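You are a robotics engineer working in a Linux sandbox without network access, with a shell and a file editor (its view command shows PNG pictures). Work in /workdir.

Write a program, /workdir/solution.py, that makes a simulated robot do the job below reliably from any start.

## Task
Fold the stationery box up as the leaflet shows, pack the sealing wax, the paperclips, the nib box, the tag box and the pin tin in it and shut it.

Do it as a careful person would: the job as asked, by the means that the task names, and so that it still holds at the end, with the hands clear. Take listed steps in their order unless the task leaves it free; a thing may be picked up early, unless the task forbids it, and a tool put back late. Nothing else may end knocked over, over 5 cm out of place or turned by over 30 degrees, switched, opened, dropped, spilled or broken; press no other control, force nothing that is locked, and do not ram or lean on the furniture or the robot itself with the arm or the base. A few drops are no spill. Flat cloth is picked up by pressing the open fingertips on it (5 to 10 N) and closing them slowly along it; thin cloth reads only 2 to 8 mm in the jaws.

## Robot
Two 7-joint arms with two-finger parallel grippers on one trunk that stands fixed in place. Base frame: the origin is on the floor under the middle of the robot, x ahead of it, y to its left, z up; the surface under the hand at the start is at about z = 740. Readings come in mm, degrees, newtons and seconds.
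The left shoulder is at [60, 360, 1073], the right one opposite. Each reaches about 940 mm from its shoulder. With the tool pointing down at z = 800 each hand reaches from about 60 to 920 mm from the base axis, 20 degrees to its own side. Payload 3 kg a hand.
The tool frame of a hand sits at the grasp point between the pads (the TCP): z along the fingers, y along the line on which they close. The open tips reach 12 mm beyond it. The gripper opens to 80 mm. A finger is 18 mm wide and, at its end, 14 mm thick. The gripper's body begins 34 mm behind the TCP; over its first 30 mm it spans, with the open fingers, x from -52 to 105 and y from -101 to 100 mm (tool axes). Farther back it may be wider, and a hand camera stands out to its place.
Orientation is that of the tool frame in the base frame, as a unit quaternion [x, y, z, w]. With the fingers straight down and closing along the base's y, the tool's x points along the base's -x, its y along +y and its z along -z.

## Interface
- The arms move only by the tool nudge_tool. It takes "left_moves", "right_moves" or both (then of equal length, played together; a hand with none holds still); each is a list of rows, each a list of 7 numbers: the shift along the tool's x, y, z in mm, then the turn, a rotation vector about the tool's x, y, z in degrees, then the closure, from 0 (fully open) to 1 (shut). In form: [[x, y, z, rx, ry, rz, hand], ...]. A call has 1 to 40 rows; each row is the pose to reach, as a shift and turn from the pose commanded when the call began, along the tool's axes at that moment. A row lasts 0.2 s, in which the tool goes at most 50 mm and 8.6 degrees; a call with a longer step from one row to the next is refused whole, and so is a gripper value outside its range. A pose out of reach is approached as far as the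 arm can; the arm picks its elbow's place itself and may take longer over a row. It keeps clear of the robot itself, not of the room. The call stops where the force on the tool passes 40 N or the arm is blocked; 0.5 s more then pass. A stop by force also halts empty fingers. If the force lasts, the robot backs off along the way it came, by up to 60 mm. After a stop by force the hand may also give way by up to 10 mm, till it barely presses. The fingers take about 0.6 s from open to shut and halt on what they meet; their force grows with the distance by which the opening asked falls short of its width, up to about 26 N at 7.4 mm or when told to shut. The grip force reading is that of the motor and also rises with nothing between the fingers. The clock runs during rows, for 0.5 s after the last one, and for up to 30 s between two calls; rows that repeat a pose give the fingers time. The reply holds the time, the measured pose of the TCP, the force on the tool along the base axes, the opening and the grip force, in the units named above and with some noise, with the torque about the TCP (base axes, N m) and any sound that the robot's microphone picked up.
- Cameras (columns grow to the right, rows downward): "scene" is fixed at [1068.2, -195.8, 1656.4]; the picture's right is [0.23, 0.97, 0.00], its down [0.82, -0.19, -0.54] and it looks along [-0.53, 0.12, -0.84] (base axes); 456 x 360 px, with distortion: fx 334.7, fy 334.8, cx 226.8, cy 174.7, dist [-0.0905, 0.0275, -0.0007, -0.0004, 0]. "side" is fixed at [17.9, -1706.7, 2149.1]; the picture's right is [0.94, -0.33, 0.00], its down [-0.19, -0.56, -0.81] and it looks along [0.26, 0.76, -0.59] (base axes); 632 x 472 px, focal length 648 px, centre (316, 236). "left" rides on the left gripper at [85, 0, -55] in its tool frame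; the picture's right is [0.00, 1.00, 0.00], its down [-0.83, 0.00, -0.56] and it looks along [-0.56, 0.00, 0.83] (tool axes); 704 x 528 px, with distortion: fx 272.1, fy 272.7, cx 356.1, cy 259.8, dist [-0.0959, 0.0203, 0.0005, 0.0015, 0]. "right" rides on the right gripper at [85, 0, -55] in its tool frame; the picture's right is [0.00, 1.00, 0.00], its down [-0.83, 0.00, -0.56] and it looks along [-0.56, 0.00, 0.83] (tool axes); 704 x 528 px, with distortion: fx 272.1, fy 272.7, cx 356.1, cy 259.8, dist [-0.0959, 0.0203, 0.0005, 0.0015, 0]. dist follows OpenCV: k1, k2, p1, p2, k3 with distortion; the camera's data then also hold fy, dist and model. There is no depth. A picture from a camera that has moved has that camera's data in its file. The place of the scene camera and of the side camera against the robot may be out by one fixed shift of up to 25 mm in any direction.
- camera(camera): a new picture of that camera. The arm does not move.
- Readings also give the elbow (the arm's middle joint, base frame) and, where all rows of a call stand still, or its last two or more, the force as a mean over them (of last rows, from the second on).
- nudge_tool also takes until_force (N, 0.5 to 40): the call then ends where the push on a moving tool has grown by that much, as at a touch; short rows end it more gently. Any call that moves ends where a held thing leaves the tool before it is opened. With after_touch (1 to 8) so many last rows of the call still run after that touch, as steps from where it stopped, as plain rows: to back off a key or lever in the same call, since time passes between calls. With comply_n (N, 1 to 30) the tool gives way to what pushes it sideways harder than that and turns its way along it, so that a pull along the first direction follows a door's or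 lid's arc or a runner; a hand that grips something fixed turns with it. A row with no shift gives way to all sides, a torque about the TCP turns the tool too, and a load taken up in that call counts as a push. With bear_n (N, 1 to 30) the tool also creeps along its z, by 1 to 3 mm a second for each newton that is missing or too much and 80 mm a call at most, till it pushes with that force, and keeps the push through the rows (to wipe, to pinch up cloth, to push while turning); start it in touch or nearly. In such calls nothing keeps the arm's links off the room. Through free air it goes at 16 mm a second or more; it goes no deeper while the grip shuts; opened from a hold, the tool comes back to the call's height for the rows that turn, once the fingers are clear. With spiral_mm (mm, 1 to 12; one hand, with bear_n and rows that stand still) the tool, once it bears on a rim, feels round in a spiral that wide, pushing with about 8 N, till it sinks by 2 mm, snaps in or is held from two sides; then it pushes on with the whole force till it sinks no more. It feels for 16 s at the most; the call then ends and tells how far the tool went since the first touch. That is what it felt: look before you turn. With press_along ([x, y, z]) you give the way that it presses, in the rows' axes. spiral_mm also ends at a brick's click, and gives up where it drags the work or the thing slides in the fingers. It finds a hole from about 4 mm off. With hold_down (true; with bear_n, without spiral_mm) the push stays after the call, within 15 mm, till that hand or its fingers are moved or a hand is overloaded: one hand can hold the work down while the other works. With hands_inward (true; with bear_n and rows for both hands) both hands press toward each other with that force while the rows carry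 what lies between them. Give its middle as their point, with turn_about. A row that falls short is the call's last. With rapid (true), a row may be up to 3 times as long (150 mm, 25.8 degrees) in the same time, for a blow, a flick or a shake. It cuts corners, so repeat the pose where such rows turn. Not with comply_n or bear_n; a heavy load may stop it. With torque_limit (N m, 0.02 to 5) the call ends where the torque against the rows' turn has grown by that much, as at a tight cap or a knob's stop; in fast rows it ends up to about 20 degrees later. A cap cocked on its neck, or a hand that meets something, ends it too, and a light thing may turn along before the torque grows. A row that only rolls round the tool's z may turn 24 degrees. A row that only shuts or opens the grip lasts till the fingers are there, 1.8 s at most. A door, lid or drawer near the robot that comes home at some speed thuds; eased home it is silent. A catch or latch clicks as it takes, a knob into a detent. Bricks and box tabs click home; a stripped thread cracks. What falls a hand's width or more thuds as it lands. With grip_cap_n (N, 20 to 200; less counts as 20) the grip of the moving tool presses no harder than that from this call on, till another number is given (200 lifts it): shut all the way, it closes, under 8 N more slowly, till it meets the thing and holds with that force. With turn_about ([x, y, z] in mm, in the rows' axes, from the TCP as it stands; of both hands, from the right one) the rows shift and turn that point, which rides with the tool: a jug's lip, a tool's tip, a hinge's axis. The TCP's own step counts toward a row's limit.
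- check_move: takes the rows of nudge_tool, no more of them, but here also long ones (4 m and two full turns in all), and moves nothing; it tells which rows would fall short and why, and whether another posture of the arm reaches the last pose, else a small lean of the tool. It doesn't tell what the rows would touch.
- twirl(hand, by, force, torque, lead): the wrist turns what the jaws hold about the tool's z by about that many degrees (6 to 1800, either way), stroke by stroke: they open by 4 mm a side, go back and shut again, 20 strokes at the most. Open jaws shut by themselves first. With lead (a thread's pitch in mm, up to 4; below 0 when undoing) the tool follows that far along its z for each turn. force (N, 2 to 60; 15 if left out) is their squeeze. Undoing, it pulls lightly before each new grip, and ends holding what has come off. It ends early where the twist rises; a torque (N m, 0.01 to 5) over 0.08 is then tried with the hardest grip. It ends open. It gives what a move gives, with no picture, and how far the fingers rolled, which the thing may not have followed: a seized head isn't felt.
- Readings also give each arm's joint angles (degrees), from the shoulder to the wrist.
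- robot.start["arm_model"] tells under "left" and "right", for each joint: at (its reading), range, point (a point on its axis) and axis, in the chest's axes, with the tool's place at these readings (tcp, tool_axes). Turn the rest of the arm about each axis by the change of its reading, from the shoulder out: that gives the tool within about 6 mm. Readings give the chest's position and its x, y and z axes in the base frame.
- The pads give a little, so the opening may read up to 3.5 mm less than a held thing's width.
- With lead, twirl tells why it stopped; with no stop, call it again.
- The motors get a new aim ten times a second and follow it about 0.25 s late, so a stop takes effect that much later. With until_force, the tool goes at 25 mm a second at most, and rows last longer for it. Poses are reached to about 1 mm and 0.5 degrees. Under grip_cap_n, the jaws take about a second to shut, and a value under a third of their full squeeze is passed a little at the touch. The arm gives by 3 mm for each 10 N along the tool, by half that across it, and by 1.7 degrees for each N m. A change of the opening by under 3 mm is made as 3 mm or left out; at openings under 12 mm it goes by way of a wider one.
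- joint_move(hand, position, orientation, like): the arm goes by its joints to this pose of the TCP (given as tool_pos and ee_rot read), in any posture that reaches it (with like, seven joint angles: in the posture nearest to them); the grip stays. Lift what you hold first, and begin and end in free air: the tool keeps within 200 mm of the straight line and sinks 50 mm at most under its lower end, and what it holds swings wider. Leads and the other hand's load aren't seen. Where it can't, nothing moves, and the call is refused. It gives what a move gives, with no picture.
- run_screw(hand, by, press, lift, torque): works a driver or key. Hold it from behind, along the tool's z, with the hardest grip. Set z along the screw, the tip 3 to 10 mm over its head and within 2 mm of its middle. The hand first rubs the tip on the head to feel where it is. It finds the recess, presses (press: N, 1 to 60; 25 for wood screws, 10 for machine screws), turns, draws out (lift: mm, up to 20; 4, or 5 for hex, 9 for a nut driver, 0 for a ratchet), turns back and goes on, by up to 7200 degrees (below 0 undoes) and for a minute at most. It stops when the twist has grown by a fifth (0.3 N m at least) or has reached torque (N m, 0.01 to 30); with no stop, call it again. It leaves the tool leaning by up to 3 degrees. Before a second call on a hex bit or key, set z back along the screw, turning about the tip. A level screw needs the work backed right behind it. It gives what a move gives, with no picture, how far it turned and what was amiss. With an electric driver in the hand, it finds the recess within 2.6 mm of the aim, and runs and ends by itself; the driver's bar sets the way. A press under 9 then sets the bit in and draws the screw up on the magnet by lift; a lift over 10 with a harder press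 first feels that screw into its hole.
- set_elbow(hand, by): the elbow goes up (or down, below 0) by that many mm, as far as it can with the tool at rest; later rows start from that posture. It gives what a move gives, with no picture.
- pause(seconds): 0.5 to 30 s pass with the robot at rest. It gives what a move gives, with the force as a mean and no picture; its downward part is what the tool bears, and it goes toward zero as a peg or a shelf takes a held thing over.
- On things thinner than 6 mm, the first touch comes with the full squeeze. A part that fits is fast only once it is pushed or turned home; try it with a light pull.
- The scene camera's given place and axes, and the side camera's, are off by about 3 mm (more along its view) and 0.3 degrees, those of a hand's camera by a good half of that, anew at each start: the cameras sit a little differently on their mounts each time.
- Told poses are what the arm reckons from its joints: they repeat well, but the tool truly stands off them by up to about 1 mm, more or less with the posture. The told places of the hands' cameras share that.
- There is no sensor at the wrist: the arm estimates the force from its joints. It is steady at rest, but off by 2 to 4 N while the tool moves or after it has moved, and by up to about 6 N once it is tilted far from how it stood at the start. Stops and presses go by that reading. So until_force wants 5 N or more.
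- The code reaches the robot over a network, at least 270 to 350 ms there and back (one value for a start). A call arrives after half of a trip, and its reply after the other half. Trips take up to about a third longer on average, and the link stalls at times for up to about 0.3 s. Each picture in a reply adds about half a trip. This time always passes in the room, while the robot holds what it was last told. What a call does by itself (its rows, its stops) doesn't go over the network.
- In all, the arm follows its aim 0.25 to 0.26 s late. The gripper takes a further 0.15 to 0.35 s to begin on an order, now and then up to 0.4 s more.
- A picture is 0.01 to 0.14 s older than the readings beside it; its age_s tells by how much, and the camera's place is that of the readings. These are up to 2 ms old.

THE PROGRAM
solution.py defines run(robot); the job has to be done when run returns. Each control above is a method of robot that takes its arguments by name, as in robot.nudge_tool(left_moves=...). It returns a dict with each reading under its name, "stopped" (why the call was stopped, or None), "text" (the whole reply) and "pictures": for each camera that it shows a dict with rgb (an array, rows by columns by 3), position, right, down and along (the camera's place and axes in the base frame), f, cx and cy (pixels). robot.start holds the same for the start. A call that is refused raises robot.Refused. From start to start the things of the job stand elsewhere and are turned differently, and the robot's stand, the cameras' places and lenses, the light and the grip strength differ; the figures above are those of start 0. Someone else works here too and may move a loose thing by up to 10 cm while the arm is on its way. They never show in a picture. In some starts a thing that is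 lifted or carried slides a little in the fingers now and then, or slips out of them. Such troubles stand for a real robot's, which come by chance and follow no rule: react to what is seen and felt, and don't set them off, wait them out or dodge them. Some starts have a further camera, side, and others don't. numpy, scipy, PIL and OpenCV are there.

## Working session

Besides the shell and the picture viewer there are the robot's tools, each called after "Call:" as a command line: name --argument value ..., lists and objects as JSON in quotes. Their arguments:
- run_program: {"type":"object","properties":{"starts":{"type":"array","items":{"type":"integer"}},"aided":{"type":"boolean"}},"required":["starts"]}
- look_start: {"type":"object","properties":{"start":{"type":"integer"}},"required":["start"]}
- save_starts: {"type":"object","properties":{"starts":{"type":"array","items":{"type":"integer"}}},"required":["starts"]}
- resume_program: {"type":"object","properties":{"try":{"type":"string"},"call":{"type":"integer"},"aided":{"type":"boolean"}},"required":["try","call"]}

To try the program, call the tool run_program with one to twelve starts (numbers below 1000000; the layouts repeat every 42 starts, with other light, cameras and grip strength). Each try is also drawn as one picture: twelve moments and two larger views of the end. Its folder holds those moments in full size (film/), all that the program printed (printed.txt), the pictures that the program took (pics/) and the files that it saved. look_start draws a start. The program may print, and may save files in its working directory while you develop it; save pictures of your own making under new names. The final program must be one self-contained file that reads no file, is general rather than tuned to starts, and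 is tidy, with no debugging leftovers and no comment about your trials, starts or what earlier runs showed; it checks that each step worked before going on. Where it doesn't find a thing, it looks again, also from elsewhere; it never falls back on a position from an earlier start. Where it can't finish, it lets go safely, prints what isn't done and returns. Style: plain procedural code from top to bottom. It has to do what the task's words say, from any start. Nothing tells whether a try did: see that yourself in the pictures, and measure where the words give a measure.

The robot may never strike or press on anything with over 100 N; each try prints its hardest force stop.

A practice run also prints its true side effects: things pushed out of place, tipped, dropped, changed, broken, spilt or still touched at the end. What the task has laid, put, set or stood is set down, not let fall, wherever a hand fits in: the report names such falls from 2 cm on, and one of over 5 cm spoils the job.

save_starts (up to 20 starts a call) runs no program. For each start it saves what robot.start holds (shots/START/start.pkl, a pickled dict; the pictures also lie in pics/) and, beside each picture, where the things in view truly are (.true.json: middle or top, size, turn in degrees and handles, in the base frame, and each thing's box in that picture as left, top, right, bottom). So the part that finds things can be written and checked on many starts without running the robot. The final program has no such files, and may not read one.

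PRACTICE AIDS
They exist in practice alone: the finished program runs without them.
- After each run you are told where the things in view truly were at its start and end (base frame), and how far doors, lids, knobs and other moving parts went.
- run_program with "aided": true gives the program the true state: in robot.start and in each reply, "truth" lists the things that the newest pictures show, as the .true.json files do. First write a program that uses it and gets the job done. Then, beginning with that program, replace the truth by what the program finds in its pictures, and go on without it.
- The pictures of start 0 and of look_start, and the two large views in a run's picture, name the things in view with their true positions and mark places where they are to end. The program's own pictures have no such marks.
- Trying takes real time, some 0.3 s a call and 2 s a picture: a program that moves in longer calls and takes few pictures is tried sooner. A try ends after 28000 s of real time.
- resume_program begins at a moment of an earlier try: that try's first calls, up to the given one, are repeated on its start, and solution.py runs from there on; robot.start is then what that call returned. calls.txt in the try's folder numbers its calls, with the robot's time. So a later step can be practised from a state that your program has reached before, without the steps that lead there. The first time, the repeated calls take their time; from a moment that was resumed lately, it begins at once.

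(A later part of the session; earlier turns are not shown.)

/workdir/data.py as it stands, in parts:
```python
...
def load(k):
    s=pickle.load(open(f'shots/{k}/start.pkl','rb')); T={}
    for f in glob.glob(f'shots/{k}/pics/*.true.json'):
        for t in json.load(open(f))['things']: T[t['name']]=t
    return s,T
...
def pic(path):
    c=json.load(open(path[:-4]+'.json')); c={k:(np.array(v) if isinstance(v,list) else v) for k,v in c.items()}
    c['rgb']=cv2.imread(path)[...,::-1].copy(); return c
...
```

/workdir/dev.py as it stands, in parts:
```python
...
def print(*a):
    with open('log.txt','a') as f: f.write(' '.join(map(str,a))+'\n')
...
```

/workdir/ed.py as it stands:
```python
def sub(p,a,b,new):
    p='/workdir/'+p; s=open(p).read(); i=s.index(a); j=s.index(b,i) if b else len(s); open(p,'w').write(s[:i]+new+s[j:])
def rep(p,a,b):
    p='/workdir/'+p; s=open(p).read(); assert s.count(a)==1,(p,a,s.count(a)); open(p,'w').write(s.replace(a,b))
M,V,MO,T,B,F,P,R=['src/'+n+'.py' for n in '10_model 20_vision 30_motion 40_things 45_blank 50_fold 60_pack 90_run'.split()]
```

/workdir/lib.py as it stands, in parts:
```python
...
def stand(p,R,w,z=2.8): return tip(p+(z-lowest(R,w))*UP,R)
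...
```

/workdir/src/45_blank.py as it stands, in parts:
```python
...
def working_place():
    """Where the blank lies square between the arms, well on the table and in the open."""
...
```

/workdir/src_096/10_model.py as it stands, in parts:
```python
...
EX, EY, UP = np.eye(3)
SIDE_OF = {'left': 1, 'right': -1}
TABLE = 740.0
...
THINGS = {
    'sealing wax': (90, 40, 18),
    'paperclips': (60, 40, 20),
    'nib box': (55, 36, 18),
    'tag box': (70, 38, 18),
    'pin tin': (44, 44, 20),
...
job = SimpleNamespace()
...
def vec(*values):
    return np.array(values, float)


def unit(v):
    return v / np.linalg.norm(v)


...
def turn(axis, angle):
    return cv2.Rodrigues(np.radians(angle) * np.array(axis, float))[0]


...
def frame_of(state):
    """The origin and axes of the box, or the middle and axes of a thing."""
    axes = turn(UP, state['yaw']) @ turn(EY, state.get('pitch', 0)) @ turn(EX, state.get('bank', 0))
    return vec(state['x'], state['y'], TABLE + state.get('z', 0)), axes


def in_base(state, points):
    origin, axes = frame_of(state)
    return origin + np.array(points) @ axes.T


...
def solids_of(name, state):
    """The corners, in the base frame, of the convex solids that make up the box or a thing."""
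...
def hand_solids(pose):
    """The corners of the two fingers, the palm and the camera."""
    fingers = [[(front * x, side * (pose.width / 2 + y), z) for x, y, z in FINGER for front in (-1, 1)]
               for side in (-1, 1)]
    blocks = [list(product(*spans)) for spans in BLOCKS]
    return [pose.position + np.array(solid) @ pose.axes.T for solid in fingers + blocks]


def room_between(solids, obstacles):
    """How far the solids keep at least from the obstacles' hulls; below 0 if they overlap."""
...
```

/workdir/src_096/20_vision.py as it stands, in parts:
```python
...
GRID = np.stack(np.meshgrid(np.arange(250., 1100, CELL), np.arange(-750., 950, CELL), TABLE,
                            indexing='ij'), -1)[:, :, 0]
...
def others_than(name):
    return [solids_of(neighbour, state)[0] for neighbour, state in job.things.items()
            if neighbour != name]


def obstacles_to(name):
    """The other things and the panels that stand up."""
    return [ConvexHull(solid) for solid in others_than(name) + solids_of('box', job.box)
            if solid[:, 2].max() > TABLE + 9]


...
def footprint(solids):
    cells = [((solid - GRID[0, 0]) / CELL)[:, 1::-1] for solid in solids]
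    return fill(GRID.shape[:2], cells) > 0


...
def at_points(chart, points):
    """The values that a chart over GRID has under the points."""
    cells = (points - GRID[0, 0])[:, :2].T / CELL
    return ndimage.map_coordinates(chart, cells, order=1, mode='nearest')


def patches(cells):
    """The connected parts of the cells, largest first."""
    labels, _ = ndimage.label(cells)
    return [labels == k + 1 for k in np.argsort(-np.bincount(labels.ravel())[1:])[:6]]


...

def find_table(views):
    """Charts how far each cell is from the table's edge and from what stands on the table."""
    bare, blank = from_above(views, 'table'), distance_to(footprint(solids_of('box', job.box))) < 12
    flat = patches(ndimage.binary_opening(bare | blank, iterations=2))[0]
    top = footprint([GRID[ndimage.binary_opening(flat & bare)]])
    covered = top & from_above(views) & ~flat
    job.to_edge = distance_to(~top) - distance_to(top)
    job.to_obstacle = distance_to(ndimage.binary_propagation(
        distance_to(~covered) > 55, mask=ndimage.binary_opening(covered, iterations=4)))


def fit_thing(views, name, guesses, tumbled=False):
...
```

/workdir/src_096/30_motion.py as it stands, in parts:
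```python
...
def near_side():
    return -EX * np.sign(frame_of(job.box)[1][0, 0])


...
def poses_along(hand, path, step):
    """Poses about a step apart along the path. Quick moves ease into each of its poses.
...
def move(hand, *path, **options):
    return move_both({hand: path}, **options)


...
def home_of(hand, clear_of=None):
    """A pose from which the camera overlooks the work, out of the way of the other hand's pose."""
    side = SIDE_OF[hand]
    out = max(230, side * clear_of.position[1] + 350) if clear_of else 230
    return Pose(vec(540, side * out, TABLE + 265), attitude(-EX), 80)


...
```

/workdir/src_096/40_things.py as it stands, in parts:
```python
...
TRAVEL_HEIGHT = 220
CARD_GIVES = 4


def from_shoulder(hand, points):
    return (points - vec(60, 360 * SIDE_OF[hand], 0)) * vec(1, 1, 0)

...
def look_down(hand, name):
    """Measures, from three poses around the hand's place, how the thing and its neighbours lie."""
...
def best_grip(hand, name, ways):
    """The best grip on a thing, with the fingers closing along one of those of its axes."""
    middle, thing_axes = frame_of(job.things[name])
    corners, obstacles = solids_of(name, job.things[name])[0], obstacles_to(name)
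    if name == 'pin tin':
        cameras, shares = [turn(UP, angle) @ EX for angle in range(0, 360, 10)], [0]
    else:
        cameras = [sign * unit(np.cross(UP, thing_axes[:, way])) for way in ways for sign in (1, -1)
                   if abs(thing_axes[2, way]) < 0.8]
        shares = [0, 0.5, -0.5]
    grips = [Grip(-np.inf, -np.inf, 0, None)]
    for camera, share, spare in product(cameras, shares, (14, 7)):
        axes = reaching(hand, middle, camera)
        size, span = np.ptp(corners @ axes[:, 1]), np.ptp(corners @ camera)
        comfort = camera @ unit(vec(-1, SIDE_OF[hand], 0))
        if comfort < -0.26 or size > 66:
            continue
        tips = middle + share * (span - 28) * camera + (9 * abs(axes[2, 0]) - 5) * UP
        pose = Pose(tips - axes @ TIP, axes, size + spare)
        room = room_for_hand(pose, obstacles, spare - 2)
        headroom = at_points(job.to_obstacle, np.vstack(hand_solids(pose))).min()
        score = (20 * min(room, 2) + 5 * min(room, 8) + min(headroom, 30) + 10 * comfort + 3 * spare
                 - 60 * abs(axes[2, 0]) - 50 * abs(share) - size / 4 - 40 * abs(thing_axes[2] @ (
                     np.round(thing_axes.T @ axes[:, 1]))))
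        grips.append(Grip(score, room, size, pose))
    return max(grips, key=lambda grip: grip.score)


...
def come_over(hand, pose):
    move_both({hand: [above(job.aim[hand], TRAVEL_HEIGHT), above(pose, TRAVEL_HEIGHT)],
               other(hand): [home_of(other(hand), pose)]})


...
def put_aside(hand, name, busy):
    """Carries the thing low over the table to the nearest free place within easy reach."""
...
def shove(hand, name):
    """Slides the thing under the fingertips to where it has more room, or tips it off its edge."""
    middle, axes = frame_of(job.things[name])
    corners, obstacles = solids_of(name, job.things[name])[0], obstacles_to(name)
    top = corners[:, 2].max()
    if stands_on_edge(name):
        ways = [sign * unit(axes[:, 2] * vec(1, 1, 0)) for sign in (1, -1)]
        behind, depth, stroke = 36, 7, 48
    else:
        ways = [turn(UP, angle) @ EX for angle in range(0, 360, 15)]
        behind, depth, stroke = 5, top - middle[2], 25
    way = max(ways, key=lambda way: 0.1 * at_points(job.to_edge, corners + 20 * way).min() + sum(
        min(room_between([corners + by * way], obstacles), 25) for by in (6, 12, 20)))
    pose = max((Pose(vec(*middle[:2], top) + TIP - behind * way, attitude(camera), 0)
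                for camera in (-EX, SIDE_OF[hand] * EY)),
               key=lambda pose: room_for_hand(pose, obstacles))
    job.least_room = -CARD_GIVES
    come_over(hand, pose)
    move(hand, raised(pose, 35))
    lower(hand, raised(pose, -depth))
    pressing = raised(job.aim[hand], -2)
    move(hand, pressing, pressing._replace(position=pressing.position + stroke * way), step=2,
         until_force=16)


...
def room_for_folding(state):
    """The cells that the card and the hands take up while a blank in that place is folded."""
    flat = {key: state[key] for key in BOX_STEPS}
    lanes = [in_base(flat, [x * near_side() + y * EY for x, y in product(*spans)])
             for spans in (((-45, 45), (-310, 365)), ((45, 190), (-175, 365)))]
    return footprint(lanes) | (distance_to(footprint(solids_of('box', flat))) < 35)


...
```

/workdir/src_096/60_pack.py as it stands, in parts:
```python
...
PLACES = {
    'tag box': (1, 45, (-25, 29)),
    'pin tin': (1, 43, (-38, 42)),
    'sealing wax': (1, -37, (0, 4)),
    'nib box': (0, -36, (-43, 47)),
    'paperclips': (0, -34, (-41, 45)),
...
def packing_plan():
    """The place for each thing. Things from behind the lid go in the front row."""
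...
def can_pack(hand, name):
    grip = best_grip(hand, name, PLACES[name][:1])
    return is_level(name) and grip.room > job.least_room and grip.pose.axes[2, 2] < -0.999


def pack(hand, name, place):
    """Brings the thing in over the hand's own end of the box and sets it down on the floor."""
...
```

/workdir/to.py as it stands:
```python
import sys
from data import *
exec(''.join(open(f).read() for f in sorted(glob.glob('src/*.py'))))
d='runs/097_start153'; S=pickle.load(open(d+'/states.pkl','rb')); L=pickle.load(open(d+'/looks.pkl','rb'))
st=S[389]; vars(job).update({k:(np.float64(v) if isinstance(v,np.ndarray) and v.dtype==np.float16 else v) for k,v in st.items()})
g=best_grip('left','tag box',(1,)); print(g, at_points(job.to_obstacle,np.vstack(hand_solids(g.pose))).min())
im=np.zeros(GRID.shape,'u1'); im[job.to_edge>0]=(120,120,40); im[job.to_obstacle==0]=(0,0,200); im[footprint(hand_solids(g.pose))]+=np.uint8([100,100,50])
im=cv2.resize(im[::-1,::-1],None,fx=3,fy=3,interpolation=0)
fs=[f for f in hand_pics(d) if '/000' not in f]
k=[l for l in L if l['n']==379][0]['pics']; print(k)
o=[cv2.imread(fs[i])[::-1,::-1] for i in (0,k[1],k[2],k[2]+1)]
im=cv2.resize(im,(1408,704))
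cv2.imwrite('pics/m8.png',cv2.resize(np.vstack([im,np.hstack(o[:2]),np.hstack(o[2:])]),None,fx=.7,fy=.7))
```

View /workdir/pics/m8.png

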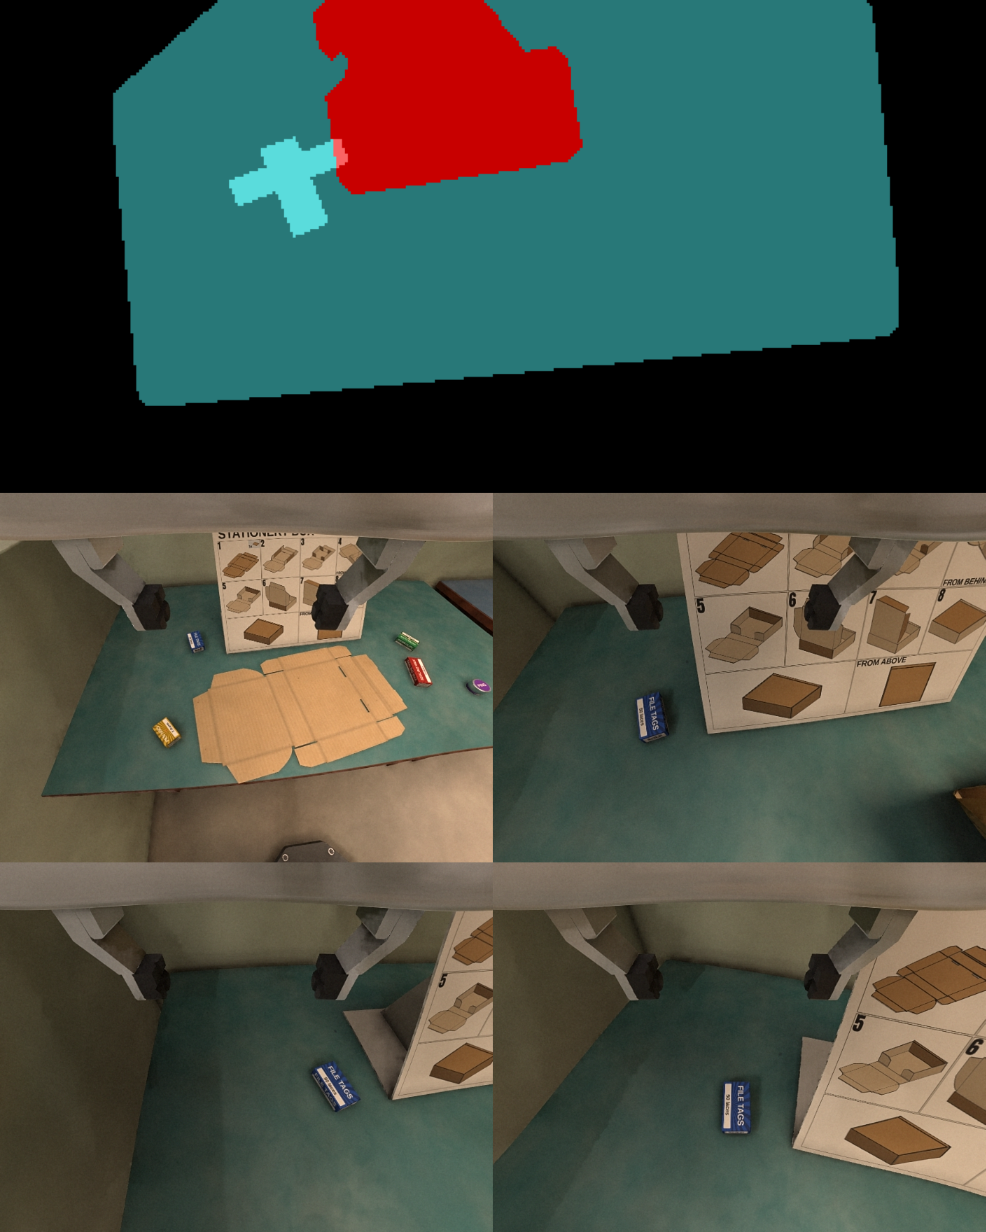

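```bash
cd /workdir; cat >> to.py <<'E'
def ray(i,u,v):
    p=pic(fs[i]); u,v=703-u,527-v
    K=np.array([[p['f'],0,p['cx']],[0,p['fy'],p['cy']],[0,0,1]]); x,y=cv2.undistortPoints(np.array([[[u,v]]],float),K,p['dist'])[0,0]
    return p['position'],x*p['right']+y*p['down']+p['along']
def hit(r,p0,n): return r[0]+r[1]*((p0-r[0])@n)/(r[1]@n)
c=lambda x,y,col,row:(x/.7-704*col,y/.7-704-528*row)
a=hit(ray(k[1],*c(708,733,1,0)),vec(0,0,742),UP); b=hit(ray(k[1],*c(951,701,1,0)),vec(0,0,742),UP); print(a,b,np.linalg.norm(a-b))
a2=hit(ray(k[2],*c(392,1098,0,1)),vec(0,0,742),UP); t=hit(ray(k[2],*c(456,911,0,1)),a2,unit(b-a)); e=hit(ray(k[2],*c(344,1011,0,1)),vec(0,0,742),UP)
print(a2,t,e,np.degrees(np.arctan2(t[2]-a2[2],np.linalg.norm((t-a2)[:2]))))
E
python3 to.py | tail -2
python3 - <<'E'
import sys
sys.argv=['x','097*,096*,094*,085*,072*']
s=open('/workdir/tp.py').read().split("    way=[job.box")[0]+'''    s,T=load(k); job.things={n:dict(x=T[n]['centre'][0],y=T[n]['centre'][1],z=THINGS[n][2]/2,yaw=T[n]['yaw']) for n in THINGS}
    o=[]
    for n in THINGS:
        h='left' if job.things[n]['y']>0 else 'right'; g=best_grip(h,n,PLACES[n][:1]); r=job.to_obstacle[footprint(hand_solids(g.pose))].min()
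        d0=at_points(job.to_obstacle,frame_of(job.things[n])[0][None])[0]
        if r<50 or d0<130: o.append((n,round(d0),round(r)))
    P=GRID[job.to_obstacle==0]; print(k,tag,P[P[:,0].argmin()][:2] if len(P) else None,o)
'''
exec(s)
E
```

```text
[777.0215046  360.73565822 742.        ] [825.71775384 -62.73100347 742.        ] 426.25736152529623
[779.89650195 356.43777684 742.        ] [900.64983029 370.32372042 950.94831689] [967.41516575 379.80421834 742.        ] 59.812642757640376
25  [865. 250.] []
26  [845. 320.] []
27  [765. 320.] [('tag box', 84, 0)]
28  [895. -45.] [('paperclips', 78, 45)]
29  [855.  90.] []
30  [785. -45.] []
31  [875. 110.] []
32  [830. 230.] []
33  [765.  80.] [('sealing wax', 140, 46)]
34  [ 830. -210.] []
1  [840.  90.] []
23  [790. 195.] []
13  [825. 240.] []
14  [ 880. -175.] []
15  [ 890. -310.] []
16  [855. 210.] []
17  [805. 165.] []
18  [780. 250.] []
19  [820. -80.] []
20  [ 755. -125.] []
21  [820. 310.] [('nib box', 124, 21)]
22  [885.  80.] []
24  [785. 290.] []
0  [750. 180.] [('tag box', 87, 29)]
3  [850. 395.] [('tag box', 82, 27)]
4  [ 810. -380.] []
5  [870. 105.] []
11  [820. -60.] []
12  [795. -90.] []
2  [780. 200.] []
6  [875.  25.] []
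7  [915. 355.] []
8  [810. -30.] []
9  [750. -95.] []
38  [760. -60.] []
40  [860. 340.] []
10 * [ 805. -135.] []
35 * [740.  50.] [('nib box', 110, 49), ('pin tin', 128, 74)]
36 * [910. 185.] []
37 * [ 795. -300.] [('sealing wax', 126, 68)]
39 * [750. 230.] [('paperclips', 96, 0)]
41 * [850. 180.] []
```

```bash
cd /workdir && python3 - <<'E'
from ed import *
rep(V,'''mask=ndimage.binary_opening(covered, iterations=4)))
''','''mask=ndimage.binary_opening(covered, iterations=4)))
    job.stands = [wedge_on(GRID[patch]) for patch in patches(job.to_obstacle <= 15)]
''')
rep(V,'def find_table(views):','''def wedge_on(base):
    """The hull of a stand on these points whose board leans away from the robot."""
    heights = np.minimum(2 * (base[:, 0] - base[:, 0].min()) + 10, 330)
    points = np.vstack([base, base + np.outer(heights, UP)])
    return ConvexHull(points[ConvexHull(points).vertices])


def find_table(views):''')
rep(V,'''    """The other things and the panels that stand up."""
    return [ConvexHull(solid) for solid in others_than(name) + solids_of('box', job.box)
            if solid[:, 2].max() > TABLE + 9]''','''    """The other things, the panels that stand up and the leaflet's stand."""
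    return [ConvexHull(solid) for solid in others_than(name) + solids_of('box', job.box)
            if solid[:, 2].max() > TABLE + 9] + job.stands''')
rep(T,"if comfort < -0.26 or size > 66:","if comfort < -0.26 or size + spare > 80:")
sub(T,"        headroom = at_points","        grips.append","""        askew = abs(thing_axes[2] @ np.round(thing_axes.T @ axes[:, 1]))
        score = (20 * min(room, 2) + 5 * min(room, 8) + 10 * comfort + 3 * spare
                 - 60 * abs(axes[2, 0]) - 50 * abs(share) - size / 4 - 40 * askew)
""")
E
./build.py
cat > ts.py <<'E'
import sys
sys.argv=['x','097*,096*,094*,085*,072*']
pre='''
import itertools
rng=np.random.default_rng(0); worst=[]
def arm(p): return hand_solids(p)+[p.position+np.array([(50*np.cos(a),50*np.sin(a),z) for a in np.arange(0,6.2,.8) for z in(-80,-300)])@p.axes.T]
def move_both(paths,step=44,**k):
    import traceback
    for h,path in paths.items():
        ps=poses_along(h,path,44)
        for p in ps:
            if p.position[0]>620:
                P=np.vstack([np.linspace(a,b,6) for s in arm(p) for a,b in itertools.combinations(s[::1],2)][::3]); q=(P-W[0])@W[1].T
                d=np.max([abs(q[:,1])-W[2],(P[:,2]-TABLE)*.5-q[:,0]*.866],axis=0).min()
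                worst.append((round(d),traceback.extract_stack()[-2].name,p.position.round().tolist()))
        job.aim[h]=ps[-1]
def pick(h,n,ways):
    g=best_grip(h,n,ways); come_over(h,g.pose); move(h,g.pose); job.p0=g.pose.position
def lower(h,p): move(h,p); return 0
def sync(*a): pass
check_load=let_go=measure_box=take_view=sync
def find_things(*a,**k): return []
'''
s=open('/workdir/tp.py').read().split("    way=[job.box")[0].replace("ims=[];",pre+"ims=[];")+'''    s,T=load(k); T0={n:dict(x=T[n]['centre'][0],y=T[n]['centre'][1],z=THINGS[n][2]/2,yaw=T[n]['yaw']) for n in THINGS}
    P=GRID[job.to_obstacle==0]; best=None
    for a in range(-40,41):
        A=turn(UP,a).T; q=P@A.T; f=q[q[:,0]<q[:,0].min()+30]
        if best is None or len(f)>best[0]: best=len(f),A.T@vec(f[:,0].min(),(f[:,1].min()+f[:,1].max())/2,0),A,np.ptp(f[:,1])/2,a
    W=best[1:]; job.box={**working_place(),'back':38,'lid':8,'flap':80,'side+':90,'side-':90,'front':90,'roll':80,'inner':99,'wing+':90,'wing-':90}; o=[]
    for n in THINGS:
      for tr in range(4):
        job.things={m:dict(v) for m,v in T0.items()}; t=job.things[n]
        if tr: a=rng.uniform(-1.5,1.5); t['x']+=80*np.cos(a); t['y']+=80*np.sin(a)
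        if t['x']<700 or at_points(job.to_obstacle,solids_of(n,t)[0]).min()<10 or (footprint(solids_of(n,t))&room_for_folding(job.box)).any(): continue
        h='left' if t['y']>0 else 'right'; job.aim={q:home_of(q) for q in SIDE_OF}; job.least_room=-4; job.packed=set(); worst.clear()
        if can_pack(h,n): pack(h,n,packing_plan()[n]); m='pack'
        elif best_grip(h,n,(0,1,2)).room>-4: put_aside(h,n,room_for_folding(job.box)); m='aside'
        else: shove(h,n); m='shove'
        job.aim[h]=job.aim[h]._replace(position=vec(t['x'],t['y'],TABLE+220)); look_down(h,n)
        if min(worst)[0]<15 or m=='shove': o.append((n,'moved' if tr else '',round(t['x']),round(t['y']),m,min(worst)))
    print(k,tag,len(job.stands),W[0][:2].round(),round(W[2]),W[3],*o,flush=True)
'''
exec(s)
E
timeout 550 python3 ts.py | cut -c1-420
```

```text
25  1 [873.  91.] 208 3
26  1 [888. 143.] 211 14
27  1 [790. 148.] 210 9
28  1 [895. 145.] 210 -1 ('paperclips', '', 817, -26, 'shove', (46, 'move', [826.0, -10.0, 760.0]))
29  1 [887. -90.] 213 10
30  1 [796. 147.] 211 -4
31  1 [919. 306.] 216 -13
32  1 [847.  70.] 209 6
33  1 [ 815. -112.] 212 15 ('sealing wax', 'moved', 772, -301, 'shove', (59, 'move', [777.0, -302.0, 759.0]))
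34  1 [841. -18.] 211 -5
1  1 [905. 290.] 222 -19
23  1 [852.  10.] 213 19
13  1 [874.  78.] 208 17
14  1 [917.  15.] 209 -12
15  1 [ 907. -120.] 209 -6
16  1 [879.  21.] 207 8
17  2 [814.  50.] 208 5
18  1 [791.  98.] 211 4
19  1 [ 821. -160.] 215 1
20  1 [786.  68.] 211 -11
21  1 [844. 121.] 212 8
22  1 [891. -41.] 205 3
24  1 [833. 101.] 209 15
0  1 [803.  -4.] 210 16
3  1 [881. 210.] 213 10 ('tag box', 'moved', 803, 357, 'shove', (26, 'move', [807.0, 358.0, 759.0]))
4  1 [ 860. -187.] 213 -16
5  1 [878. -19.] 208 4
11  1 [847. 129.] 208 -9
12  1 [863.  99.] 209 -21
2  1 [803.  34.] 210 8
6  1 [875. 218.] 213 -1
7  1 [930. 210.] 209 6
8  1 [826. 165.] 214 -6
9  1 [783.  95.] 209 -11
38  1 [765. 131.] 210 -3
40  1 [917. 160.] 211 18
10 * 1 [850.  59.] 219 -14
35 * 1 [744. 163.] 163 -2 ('pin tin', 'moved', 767, -142, 'shove', (69, 'look_down', [768.0, -120.0, 960.0]))
36 * 2 [931.  23.] 210 8
37 * 2 [ 835. -114.] 209 -12
39 * 1 [758.  86.] 213 3
41 * 1 [882. -20.] 229 10
```

```bash
cd /workdir && grep "^DO" runs/097_start154/log.txt; grep -h -A14 "^DO.*shove" runs/093_start22/log.txt | grep -v look_down | cut -c1-170 | head -40; cat m_drop.py; sed -n '/^def fold(/,$p' src/50_fold.py
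```

```text
DO 10 put_aside right sealing wax [-112.2 -304.5 9.0]
DO 29 put_aside right pin tin [-196.1 -136.9 10.0]
DO 48 put_aside right paperclips [52.2 -260.4 10.0]
DO 368 pack left tag box [12.8 639.8 9.0]
DO 387 pack right pin tin [-102.9 -261.9 10.0]
DO 406 pack right sealing wax [164.6 -237.6 9.0]
DO 425 pack left nib box [-91.4 592.0 9.0]
DO 444 pack right paperclips [83.0 -319.0 10.0]
DO 544 shove right paperclips [-36.3 50.7 12.8]
  545 1260s shove>come_over |l [-147.9 391.7 252.3] F[2 1 0] w80 |r [-41.7 51.9 207.3] F[-1 -3  1] | 
  546 1262s _>shove |r [-41.9 51.3 57.2] F[ 0 -2  1] | 
  547 1265s shove>lower |r [-40.9 52.1 23.7] F[ 0 -2  2] | 
   ! 547 ["stopped in row 9 (right hand): the force on the tool changed by as much as was asked; the commanded pose now lies on the row's line, as far along as the tool g
  548 1267s shove>lower |r [-41.3 51.9 23.7] F[ 0 -3  2] | 
   ! 548 ["stopped in row 4 (right hand): the force on the tool changed by as much as was asked; the commanded pose now lies on the row's line, as far along as the tool g
  549 1271s _>shove |r [-7.9 48.1 23.6] F[-4 -3  6] | 
   ~ 549 paperclips free [645.0 -23.0 13.0 0.0] was [612.0 -16.0 13.0 0.0]
   ~ 549 pin tin free [694.0 -38.0 13.0 180.0] was [687.0 -37.0 13.0 180.0]
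LOOK 555 641.2 -68.6 -6.7 ERR -1.8 1.4 -0.2 0.8s
THINGS 555 paperclips [-2.4 46.4 12.8] yaw166 tilt0 err[0.3 0.7 -0.2 0.0]; pin tin MISSING 0.5s
--
DO 555 shove right paperclips [-2.3 45.8 15.6]
  556 1288s shove>come_over |l [-146.2 380.0 252.7] F[3 1 1] w80 |r [2.9 45.6 207.6] F[ 1 -2  1] w32 | 
  557 1290s _>shove |r [2.8 44.8 63.4] F[ 0 -2  2] | 
  558 1293s shove>lower |r [2.7 45.3 23.6] F[-3 -3  9] | 
  559 1295s shove>lower |r [3.0 45.5 23.5] F[-5 -4 17] | 
  560 1298s _>shove |r [-25.9 51.1 23.4] F[10 -3 19] | 616.0 -61.0 -6.5 back=36
   ~ 560 sealing wax free [579.0 -57.0 12.0 0.0] was [604.0 -65.0 12.0 0.0]
   ~ 560 paperclips free [618.0 -14.0 13.0 0.0] was [645.0 -23.0 13.0 0.0]
   ~ 560 nib box free [576.0 -100.0 12.0 0.0] was [601.0 -109.0 12.0 0.0]
   ~ 560 tag box free [657.0 -93.0 12.0 180.0] was [682.0 -102.0 12.0 180.0]
   ~ 560 pin tin free [668.0 -30.0 13.0 180.0] was [694.0 -38.0 13.0 180.0]
   ~ 561 sealing wax free [575.0 -57.0 12.0 0.0] was [579.0 -57.0 12.0 0.0]
   ~ 561 paperclips free [613.0 -14.0 13.0 0.0] was [618.0 -14.0 13.0 0.0]
   ~ 561 nib box free [572.0 -100.0 12.0 0.0] was [576.0 -100.0 12.0 0.0]
--
DO 566 shove right pin tin [71.5 32.7 12.8]
  567 1314s shove>come_over |l [-112.8 359.1 253.1] F[1 2 2] w80 |r [74.4 28.1 207.2] F[-1 -3  2] w32 | 
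  568 1316s _>shove |r [74.5 28.5 57.2] F[-1 -3  1] | 
  569 1319s shove>lower |r [75.0 28.9 23.6] F[ 0 -3  2] | 
   ! 569 ["stopped in row 9 (right hand): the force on the tool changed by as much as was asked; the commanded pose now lies on the row's line, as far along as the tool g
  570 1321s shove>lower |r [75.1 28.9 23.6] F[ 0 -2  2] | 
   ! 570 ["stopped in row 5 (right hand): the force on the tool changed by as much as was asked; the commanded pose now lies on the row's line, as far along as the tool g
  571 1324s _>shove |r [55.2 56.8 23.6] F[ 3 -5  5] | 611.9 -58.1 -5.8
   ~ 571 sealing wax free [574.0 -54.0 12.0 0.0] was [575.0 -57.0 12.0 0.0]
   ~ 571 paperclips free [596.0 -3.0 13.0 0.0] was [613.0 -14.0 13.0 0.0]
   ~ 571 tag box free [653.0 -90.0 12.0 180.0] was [654.0 -93.0 12.0 180.0]
   ~ 571 pin tin free [649.0 -1.0 13.0 180.0] was [665.0 -30.0 13.0 180.0]
import random
D.drop=None; D.dropped=set()
@wrap('poses_along')
def _(g,hand,path,step):
    p=g(hand,path,step)
    if D.drop and step==36 and hand==D.drop[0]:
        near=[k for k,q in enumerate(p) if abs(in_box(q.position)[0])<130 and -120<in_box(q.position)[1]<250]
        k=max(near[int(D.drop[1]*len(near))]-2,0); w=measured(hand).width+10
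        print('   ~ DROP at',in_box(p[min(k+2,len(p)-1)].position))
        p=p[:k]+[q._replace(width=w) for q in p[k:]+p[-1:]*3]+p[-1:]*8
    return p
@wrap('pack')
def _(g,hand,name,*a):
    D.drop=None
    if name not in D.dropped:
        D.dropped.add(name); r=random.Random(int(job.box['x']*1000)+len(D.dropped))
        if r.random()<.8: D.drop=hand,r.random()*.95
    try: return g(hand,name,*a)
    finally: D.drop=None
def fold(action, angles, *arguments):
    """Repeats a folding step till it runs to its end and the cameras find its panels at the angles.

    Each time the fingertip meets the card's edge at another height. Card cannot stay much beyond
    these angles, though a panel that is seen edge on may look so.
    """
    for height in EDGE_HEIGHTS:
        job.edge_height = height
        make_room(room_for_folding(job.box))
        smooth = attempt(action, *arguments)
        look_from_home(angles)
        job.box.update({panel: min(job.box[panel], angle + 4) for panel, angle in angles.items()})
        wrong = [panel for panel, angle in angles.items() if job.box[panel] < angle - 12]
        if smooth and not wrong:
            return
    if wrong:
        raise Trouble(f"the {wrong[0].rstrip('+-')} panel does not stay folded")


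def fold_box():
    far_then_near = -near_side(), near_side()
    for out in far_then_near:
        fold(fold_side, {panel_name('side', out): 88}, out)
    for kind, end in (('front ear', -EY), ('back ear', EY)):
        fold(fold_ears, {kind + '+': 88, kind + '-': 88}, kind, end)
    fold(raise_front_wall, {'front': 51, 'roll': 55, 'inner': 17})
    fold(lock_inner_wall, {'front': 90, 'roll': 80, 'inner': 99})
    if not job.clicks:
        raise Trouble('the tabs do not click home')
    for out in far_then_near:
        fold(fold_wing, {panel_name('wing', out): 91}, out)
    fold(fold_flap, {'flap': 78})
    fold(raise_back_wall, {'back': 42, 'lid': 6})
```

```bash
cd /workdir && python3 - <<'E'
from ed import *
rep(T,"""    lanes = [in_base(flat, [x * near_side() + y * EY for x, y in product(*spans)])
             for spans in (((-45, 45), (-310, 365)), ((45, 190), (-175, 365)))]""",
"""    lanes = [in_base(flat, [x * near_side() + y * EY for x, y in product(*spans)]) for spans in LANES]""")
rep(T,"CARD_GIVES = 4\n","""CARD_GIVES = 4

# Kept free around the blank: spans toward the robot and toward the lid.
LANES = ((-300, -45), (-100, 200)), ((-45, 45), (-310, 365)), ((45, 190), (-175, 365))
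""")
sub(T,"    way = max(ways, key=lambda way: 0.1","    pose = max((Pose","    way = max(ways, key=openness)\n")
rep(T,'''or tips it off its edge."""
''','''or tips it off its edge."""
    def openness(way):
        to_edge, to_stand = (at_points(chart, corners + 20 * way).min()
                             for chart in (job.to_edge, job.to_obstacle))
        return 0.1 * to_edge + 0.4 * min(to_stand, 110) + sum(
            min(room_between([corners + by * way], obstacles), 25) for by in (6, 12, 20))

''')
E
./build.py
```

```text
(no output)
```

Call:
run_program --starts '[161,162,163,164,165,166,167,195,132,136]' --aided true

```text
start 161: the program ran to its end; ended at 1090 s after 466 calls; force stops 0; side effects: none; picture: runs/098_start161/film.png
truly, at the start (base frame, mm): stationery box middle [543.0, 69.0, 741.0], turned 15.0 degrees; sealing wax middle [586.0, -227.0, 749.0], turned -172.0 degrees; stationery box inside top [542.0, 71.0, 743.0], turned 15.0 degrees; paperclips middle [473.0, -306.0, 750.0], turned 79.0 degrees; nib box middle [682.0, 392.0, 749.0], turned 21.0 degrees; tag box middle [442.0, 454.0, 749.0], turned -63.0 degrees; pin tin middle [719.0, -206.0, 750.0], turned 129.0 degrees; stationery box lid middle [488.0, 268.0, 741.0], turned to -0.0 degrees (shut 90.0, open 0.0); stationery box right lid wing middle [594.0, 301.0, 741.0], turned to 0.0 degrees (shut 90.0, open 0.0); stationery box back wall middle [515.0, 171.0, 741.0], turned to -0.0 degrees (shut 90.0, open 0.0); stationery box inner wall middle [585.0, -85.0, 741.0], turned to -0.0 degrees (shut 90.0, open 0.0); stationery box lid flap middle [462.0, 361.0, 741.0], turned to 0.0 degrees (shut 90.0, open 0.0); stationery box right back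 ear middle [631.0, 203.0, 741.0], turned to 0.0 degrees (shut 90.0, open 0.0); stationery box wall top middle [578.0, -59.0, 741.0], turned to -0.0 degrees (shut 90.0, open 0.0); stationery box left lid wing middle [381.0, 242.0, 741.0], turned to 0.0 degrees (shut 90.0, open 0.0); stationery box front wall middle [571.0, -33.0, 741.0], turned to -0.0 degrees (shut 90.0, open 0.0)
truly, at the end (base frame, mm): stationery box middle [545.0, -74.0, 741.0], turned 0.0 degrees; sealing wax middle [509.0, -74.0, 752.0], turned 180.0 degrees; stationery box inside top [545.0, -72.0, 743.0], turned 0.0 degrees; paperclips middle [511.0, -30.0, 753.0], turned -180.0 degrees; nib box middle [510.0, -115.0, 752.0], turned 0.0 degrees; tag box middle [589.0, -98.0, 752.0], turned -90.0 degrees; pin tin middle [588.0, -31.0, 753.0], turned 179.0 degrees; stationery box wall top middle [546.0, -152.0, 790.0], turned to 80.0 degrees (shut 90.0, open 0.0); stationery box lid flap middle [546.0, -144.0, 773.0], turned to 87.9 degrees (shut 90.0, open 0.0); stationery box front wall middle [546.0, -155.0, 766.0], turned to 89.5 degrees (shut 90.0, open 0.0); stationery box inner wall middle [546.0, -148.0, 767.0], turned to 99.0 degrees (shut 90.0, open 0.0); stationery box left front ear middle [479.0, -152.0, 766.0], turned to 89.6 degrees (shut 90.0, open 0.0); stationery box right front ear middle [613.0, -151.0, 766.0], turned to 89.6 degrees (shut 90.0, open 0.0); stationery box lid middle [545.0, -66.0, 791.0], turned to 91.6 degrees (shut 90.0, open 0.0); stationery box left lid wing middle [453.0, -70.0, 773.0], turned to 89.8 degrees (shut 90.0, open 0.0); stationery box right lid wing middle [637.0, -69.0, 773.0], turned to 92.5 degrees (shut 90.0, open 0.0)
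truly, parts that move: stationery box lid turns from 90 (shut) to 0 (open) degrees: -0 at the start, -0 to 92 on the way, 91.6 at the end; stationery box right lid wing turns from 90 (shut) to 0 (open) degrees: 0 at the start, 0 to 157.3 on the way, 92.5 at the end; stationery box back wall turns from 90 (shut) to 0 (open) degrees: -0 at the start, -1 to 90.5 on the way, 87.3 at the end; stationery box inner wall turns from 90 (shut) to 0 (open) degrees: -0 at the start, -0 to 111.9 on the way, 99 at the end; stationery box lid flap turns from 90 (shut) to 0 (open) degrees: 0 at the start, 0 to 134.5 on the way, 87.9 at the end; stationery box right back ear turns from 90 (shut) to 0 (open) degrees: 0 at the start, -41.7 to 147.4 on the way, 86.2 at the end; stationery box wall top turns from 90 (shut) to 0 (open) degrees: -0 at the start, -0.1 to 98.5 on the way, 80 at the end; stationery box left lid wing turns from 90 (shut) to 0 (open) degrees: 0 at the start, 0 to 157.7 on the way, 89.8 at the end

start 162: the program ran to its end; ended at 1153 s after 482 calls; force stops 0; side effects: none; picture: runs/098_start162/film.png
truly, at the start (base frame, mm): stationery box middle [628.0, 87.0, 741.0], turned 17.0 degrees; sealing wax middle [809.0, -276.0, 749.0], turned 35.0 degrees; stationery box inside top [627.0, 88.0, 743.0], turned 17.0 degrees; paperclips middle [656.0, -273.0, 750.0], turned -35.0 degrees; nib box middle [689.0, 454.0, 749.0], turned 179.0 degrees; tag box middle [619.0, 567.0, 749.0], turned -111.0 degrees; pin tin middle [654.0, -164.0, 750.0], turned -153.0 degrees; stationery box left lid wing middle [461.0, 254.0, 741.0], turned to 0.0 degrees (shut 90.0, open 0.0); stationery box left back ear middle [482.0, 152.0,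 741.0], turned to 0.0 degrees (shut 90.0, open 0.0); stationery box lid middle [567.0, 284.0, 741.0], turned to -0.0 degrees (shut 90.0, open 0.0); stationery box back wall middle [597.0, 188.0, 741.0], turned to -0.0 degrees (shut 90.0, open 0.0); stationery box lid flap middle [539.0, 376.0, 741.0], turned to 0.0 degrees (shut 90.0, open 0.0); stationery box left side middle [512.0, 51.0, 741.0], turned to 0.0 degrees (shut 90.0, open 0.0); stationery box right lid wing middle [672.0, 319.0, 741.0], turned to 0.0 degrees (shut 90.0, open 0.0); stationery box inner wall middle [675.0, -66.0, 741.0], turned to -0.0 degrees (shut 90.0, open 0.0); stationery box right back ear middle [712.0, 223.0, 741.0], turned to 0.0 degrees (shut 90.0, open 0.0)
truly, at the end (base frame, mm): stationery box middle [638.0, -73.0, 741.0], turned -1.0 degrees; sealing wax middle [600.0, -71.0, 752.0], turned -2.0 degrees; stationery box inside top [638.0, -71.0, 743.0], turned -1.0 degrees; paperclips middle [605.0, -25.0, 753.0], turned -1.0 degrees; nib box middle [599.0, -114.0, 752.0], turned 179.0 degrees; tag box middle [681.0, -97.0, 752.0], turned -91.0 degrees; pin tin middle [680.0, -30.0, 753.0], turned -93.0 degrees; stationery box wall top middle [636.0, -151.0, 790.0], turned to 80.0 degrees (shut 90.0, open 0.0); stationery box left front ear middle [569.0, -150.0, 766.0], turned to 89.6 degrees (shut 90.0, open 0.0); stationery box lid flap middle [636.0, -143.0, 776.0], turned to 88.7 degrees (shut 90.0, open 0.0); stationery box front wall middle [636.0, -154.0, 766.0], turned to 89.5 degrees (shut 90.0, open 0.0); stationery box inner wall middle [636.0, -147.0, 767.0], turned to 99.0 degrees (shut 90.0, open 0.0); stationery box left lid wing middle [545.0, -67.0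, 774.0], turned to 89.5 degrees (shut 90.0, open 0.0); stationery box lid middle [638.0, -65.0, 793.0], turned to 90.5 degrees (shut 90.0, open 0.0); stationery box left side middle [541.0, -71.0, 766.0], turned to 89.9 degrees (shut 90.0, open 0.0); stationery box right front ear middle [703.0, -152.0, 766.0], turned to 89.6 degrees (shut 90.0, open 0.0)
truly, parts that move: stationery box left lid wing turns from 90 (shut) to 0 (open) degrees: 0 at the start, 0 to 159 on the way, 89.5 at the end; stationery box left back ear turns from 90 (shut) to 0 (open) degrees: 0 at the start, -31.5 to 147.2 on the way, 86.4 at the end; stationery box lid turns from 90 (shut) to 0 (open) degrees: -0 at the start, -1.2 to 91.9 on the way, 90.5 at the end; stationery box back wall turns from 90 (shut) to 0 (open) degrees: -0 at the start, -0.1 to 90.5 on the way, 87.2 at the end; stationery box lid flap turns from 90 (shut) to 0 (open) degrees: 0 at the start, 0 to 137.2 on the way, 88.7 at the end; stationery box left side turns from 90 (shut) to 0 (open) degrees: 0 at the start, 0 to 147.5 on the way, 89.9 at the end; stationery box right lid wing turns from 90 (shut) to 0 (open) degrees: 0 at the start, 0 to 158.8 on the way, 93.3 at the end; stationery box inner wall turns from 90 (shut) to 0 (open) degrees: -0 at the start, -0.5 to 110.1 on the way, 99 at the end

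start 163: the program ran to its end; ended at 1049 s after 442 calls; force stops 0; side effects: none; picture: runs/098_start163/film.png
truly, at the start (base frame, mm): stationery box middle [561.0, -123.0, 741.0], turned -26.0 degrees; sealing wax middle [688.0, -367.0, 749.0], turned 177.0 degrees; stationery box inside top [562.0, -121.0, 743.0], turned -26.0 degrees; paperclips middle [410.0, -337.0, 750.0], turned -85.0 degrees; nib box middle [494.0, 419.0, 749.0], turned 42.0 degrees; tag box middle [557.0, 291.0, 749.0], turned 175.0 degrees; pin tin middle [471.0, -436.0, 750.0], turned -160.0 degrees; stationery box left lid wing middle [555.0, 114.0, 741.0], turned to 0.0 degrees (shut 90.0, open 0.0); stationery box inner wall middle [490.0, -266.0, 741.0], turned to 0.0 degrees (shut 90.0, open 0.0); stationery box left back ear middle [500.0, 25.0, 741.0], turned to 0.0 degrees (shut 90.0, open 0.0); stationery box wall top middle [502.0, -242.0, 741.0], turned to -0.0 degrees (shut 90.0, open 0.0); stationery box right front ear middle [621.0, -273.0, 741.0], turned to -0.0 degrees (shut 90.0, open 0.0); stationery box front wall middle [514.0, -218.0, 741.0], turned to -0.0 degrees (shut 90.0, open 0.0); stationery box lid middle [652.0, 62.0, 741.0], turned to 0.0 degrees (shut 90.0, open 0.0); stationery box lid flap middle [695.0, 148.0, 741.0], turned to 0.0 degrees (shut 90.0, open 0.0); stationery box back wall middle [608.0, -28.0, 741.0], turned to -0.0 degrees (shut 90.0, open 0.0)
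truly, at the end (base frame, mm): stationery box middle [574.0, -70.0, 741.0], turned -2.0 degrees; sealing wax middle [537.0, -69.0, 752.0], turned 178.0 degrees; stationery box inside top [574.0, -68.0, 743.0], turned -2.0 degrees; paperclips middle [541.0, -24.0, 753.0], turned -2.0 degrees; nib box middle [536.0, -111.0, 752.0], turned -2.0 degrees; tag box middle [616.0, -96.0, 752.0], turned 88.0 degrees; pin tin middle [617.0, -30.0, 753.0], turned -112.0 degrees; stationery box wall top middle [571.0, -148.0, 790.0], turned to 79.6 degrees (shut 90.0, open 0.0); stationery box front wall middle [571.0, -152.0, 766.0], turned to 89.5 degrees (shut 90.0, open 0.0); stationery box lid flap middle [572.0, -140.0, 770.0], turned to 87.0 degrees (shut 90.0, open 0.0); stationery box inner wall middle [572.0, -144.0, 767.0], turned to 99.4 degrees (shut 90.0, open 0.0); stationery box left front ear middle [504.0, -146.0, 766.0], turned to 89.6 degrees (shut 90.0, open 0.0); stationery box right front ear middle [639.0, -150.0, 766.0], turned to 89.6 degrees (shut 90.0, open 0.0); stationery box lid middle [574.0, -63.0, 789.0], turned to 92.7 degrees (shut 90.0, open 0.0); stationery box left lid wing middle [482.0, -63.0, 771.0], turned to 90.1 degrees (shut 90.0, open 0.0); stationery box left side middle [477.0, -67.0, 766.0], turned to 89.7 degrees (shut 90.0, open 0.0)
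truly, parts that move: stationery box left lid wing turns from 90 (shut) to 0 (open) degrees: 0 at the start, 0 to 155.2 on the way, 90.1 at the end; stationery box inner wall turns from 90 (shut) to 0 (open) degrees: 0 at the start, -0.4 to 112.2 on the way, 99.4 at the end; stationery box left back ear turns from 90 (shut) to 0 (open) degrees: 0 at the start, -30.7 to 142.3 on the way, 85.4 at the end; stationery box wall top turns from 90 (shut) to 0 (open) degrees: -0 at the start, -0.1 to 97.4 on the way, 79.6 at the end; stationery box right front ear turns from 90 (shut) to 0 (open) degrees: -0 at the start, -37.7 to 149 on the way, 89.6 at the end; stationery box front wall turns from 90 (shut) to 0 (open) degrees: -0 at the start, -0 to 90.5 on the way, 89.5 at the end; stationery box lid turns from 90 (shut) to 0 (open) degrees: 0 at the start, 0 to 92.7 on the way, 92.7 at the end; stationery box lid flap turns from 90 (shut) to 0 (open) degrees: 0 at the start, 0 to 133.6 on the way, 87 at the end

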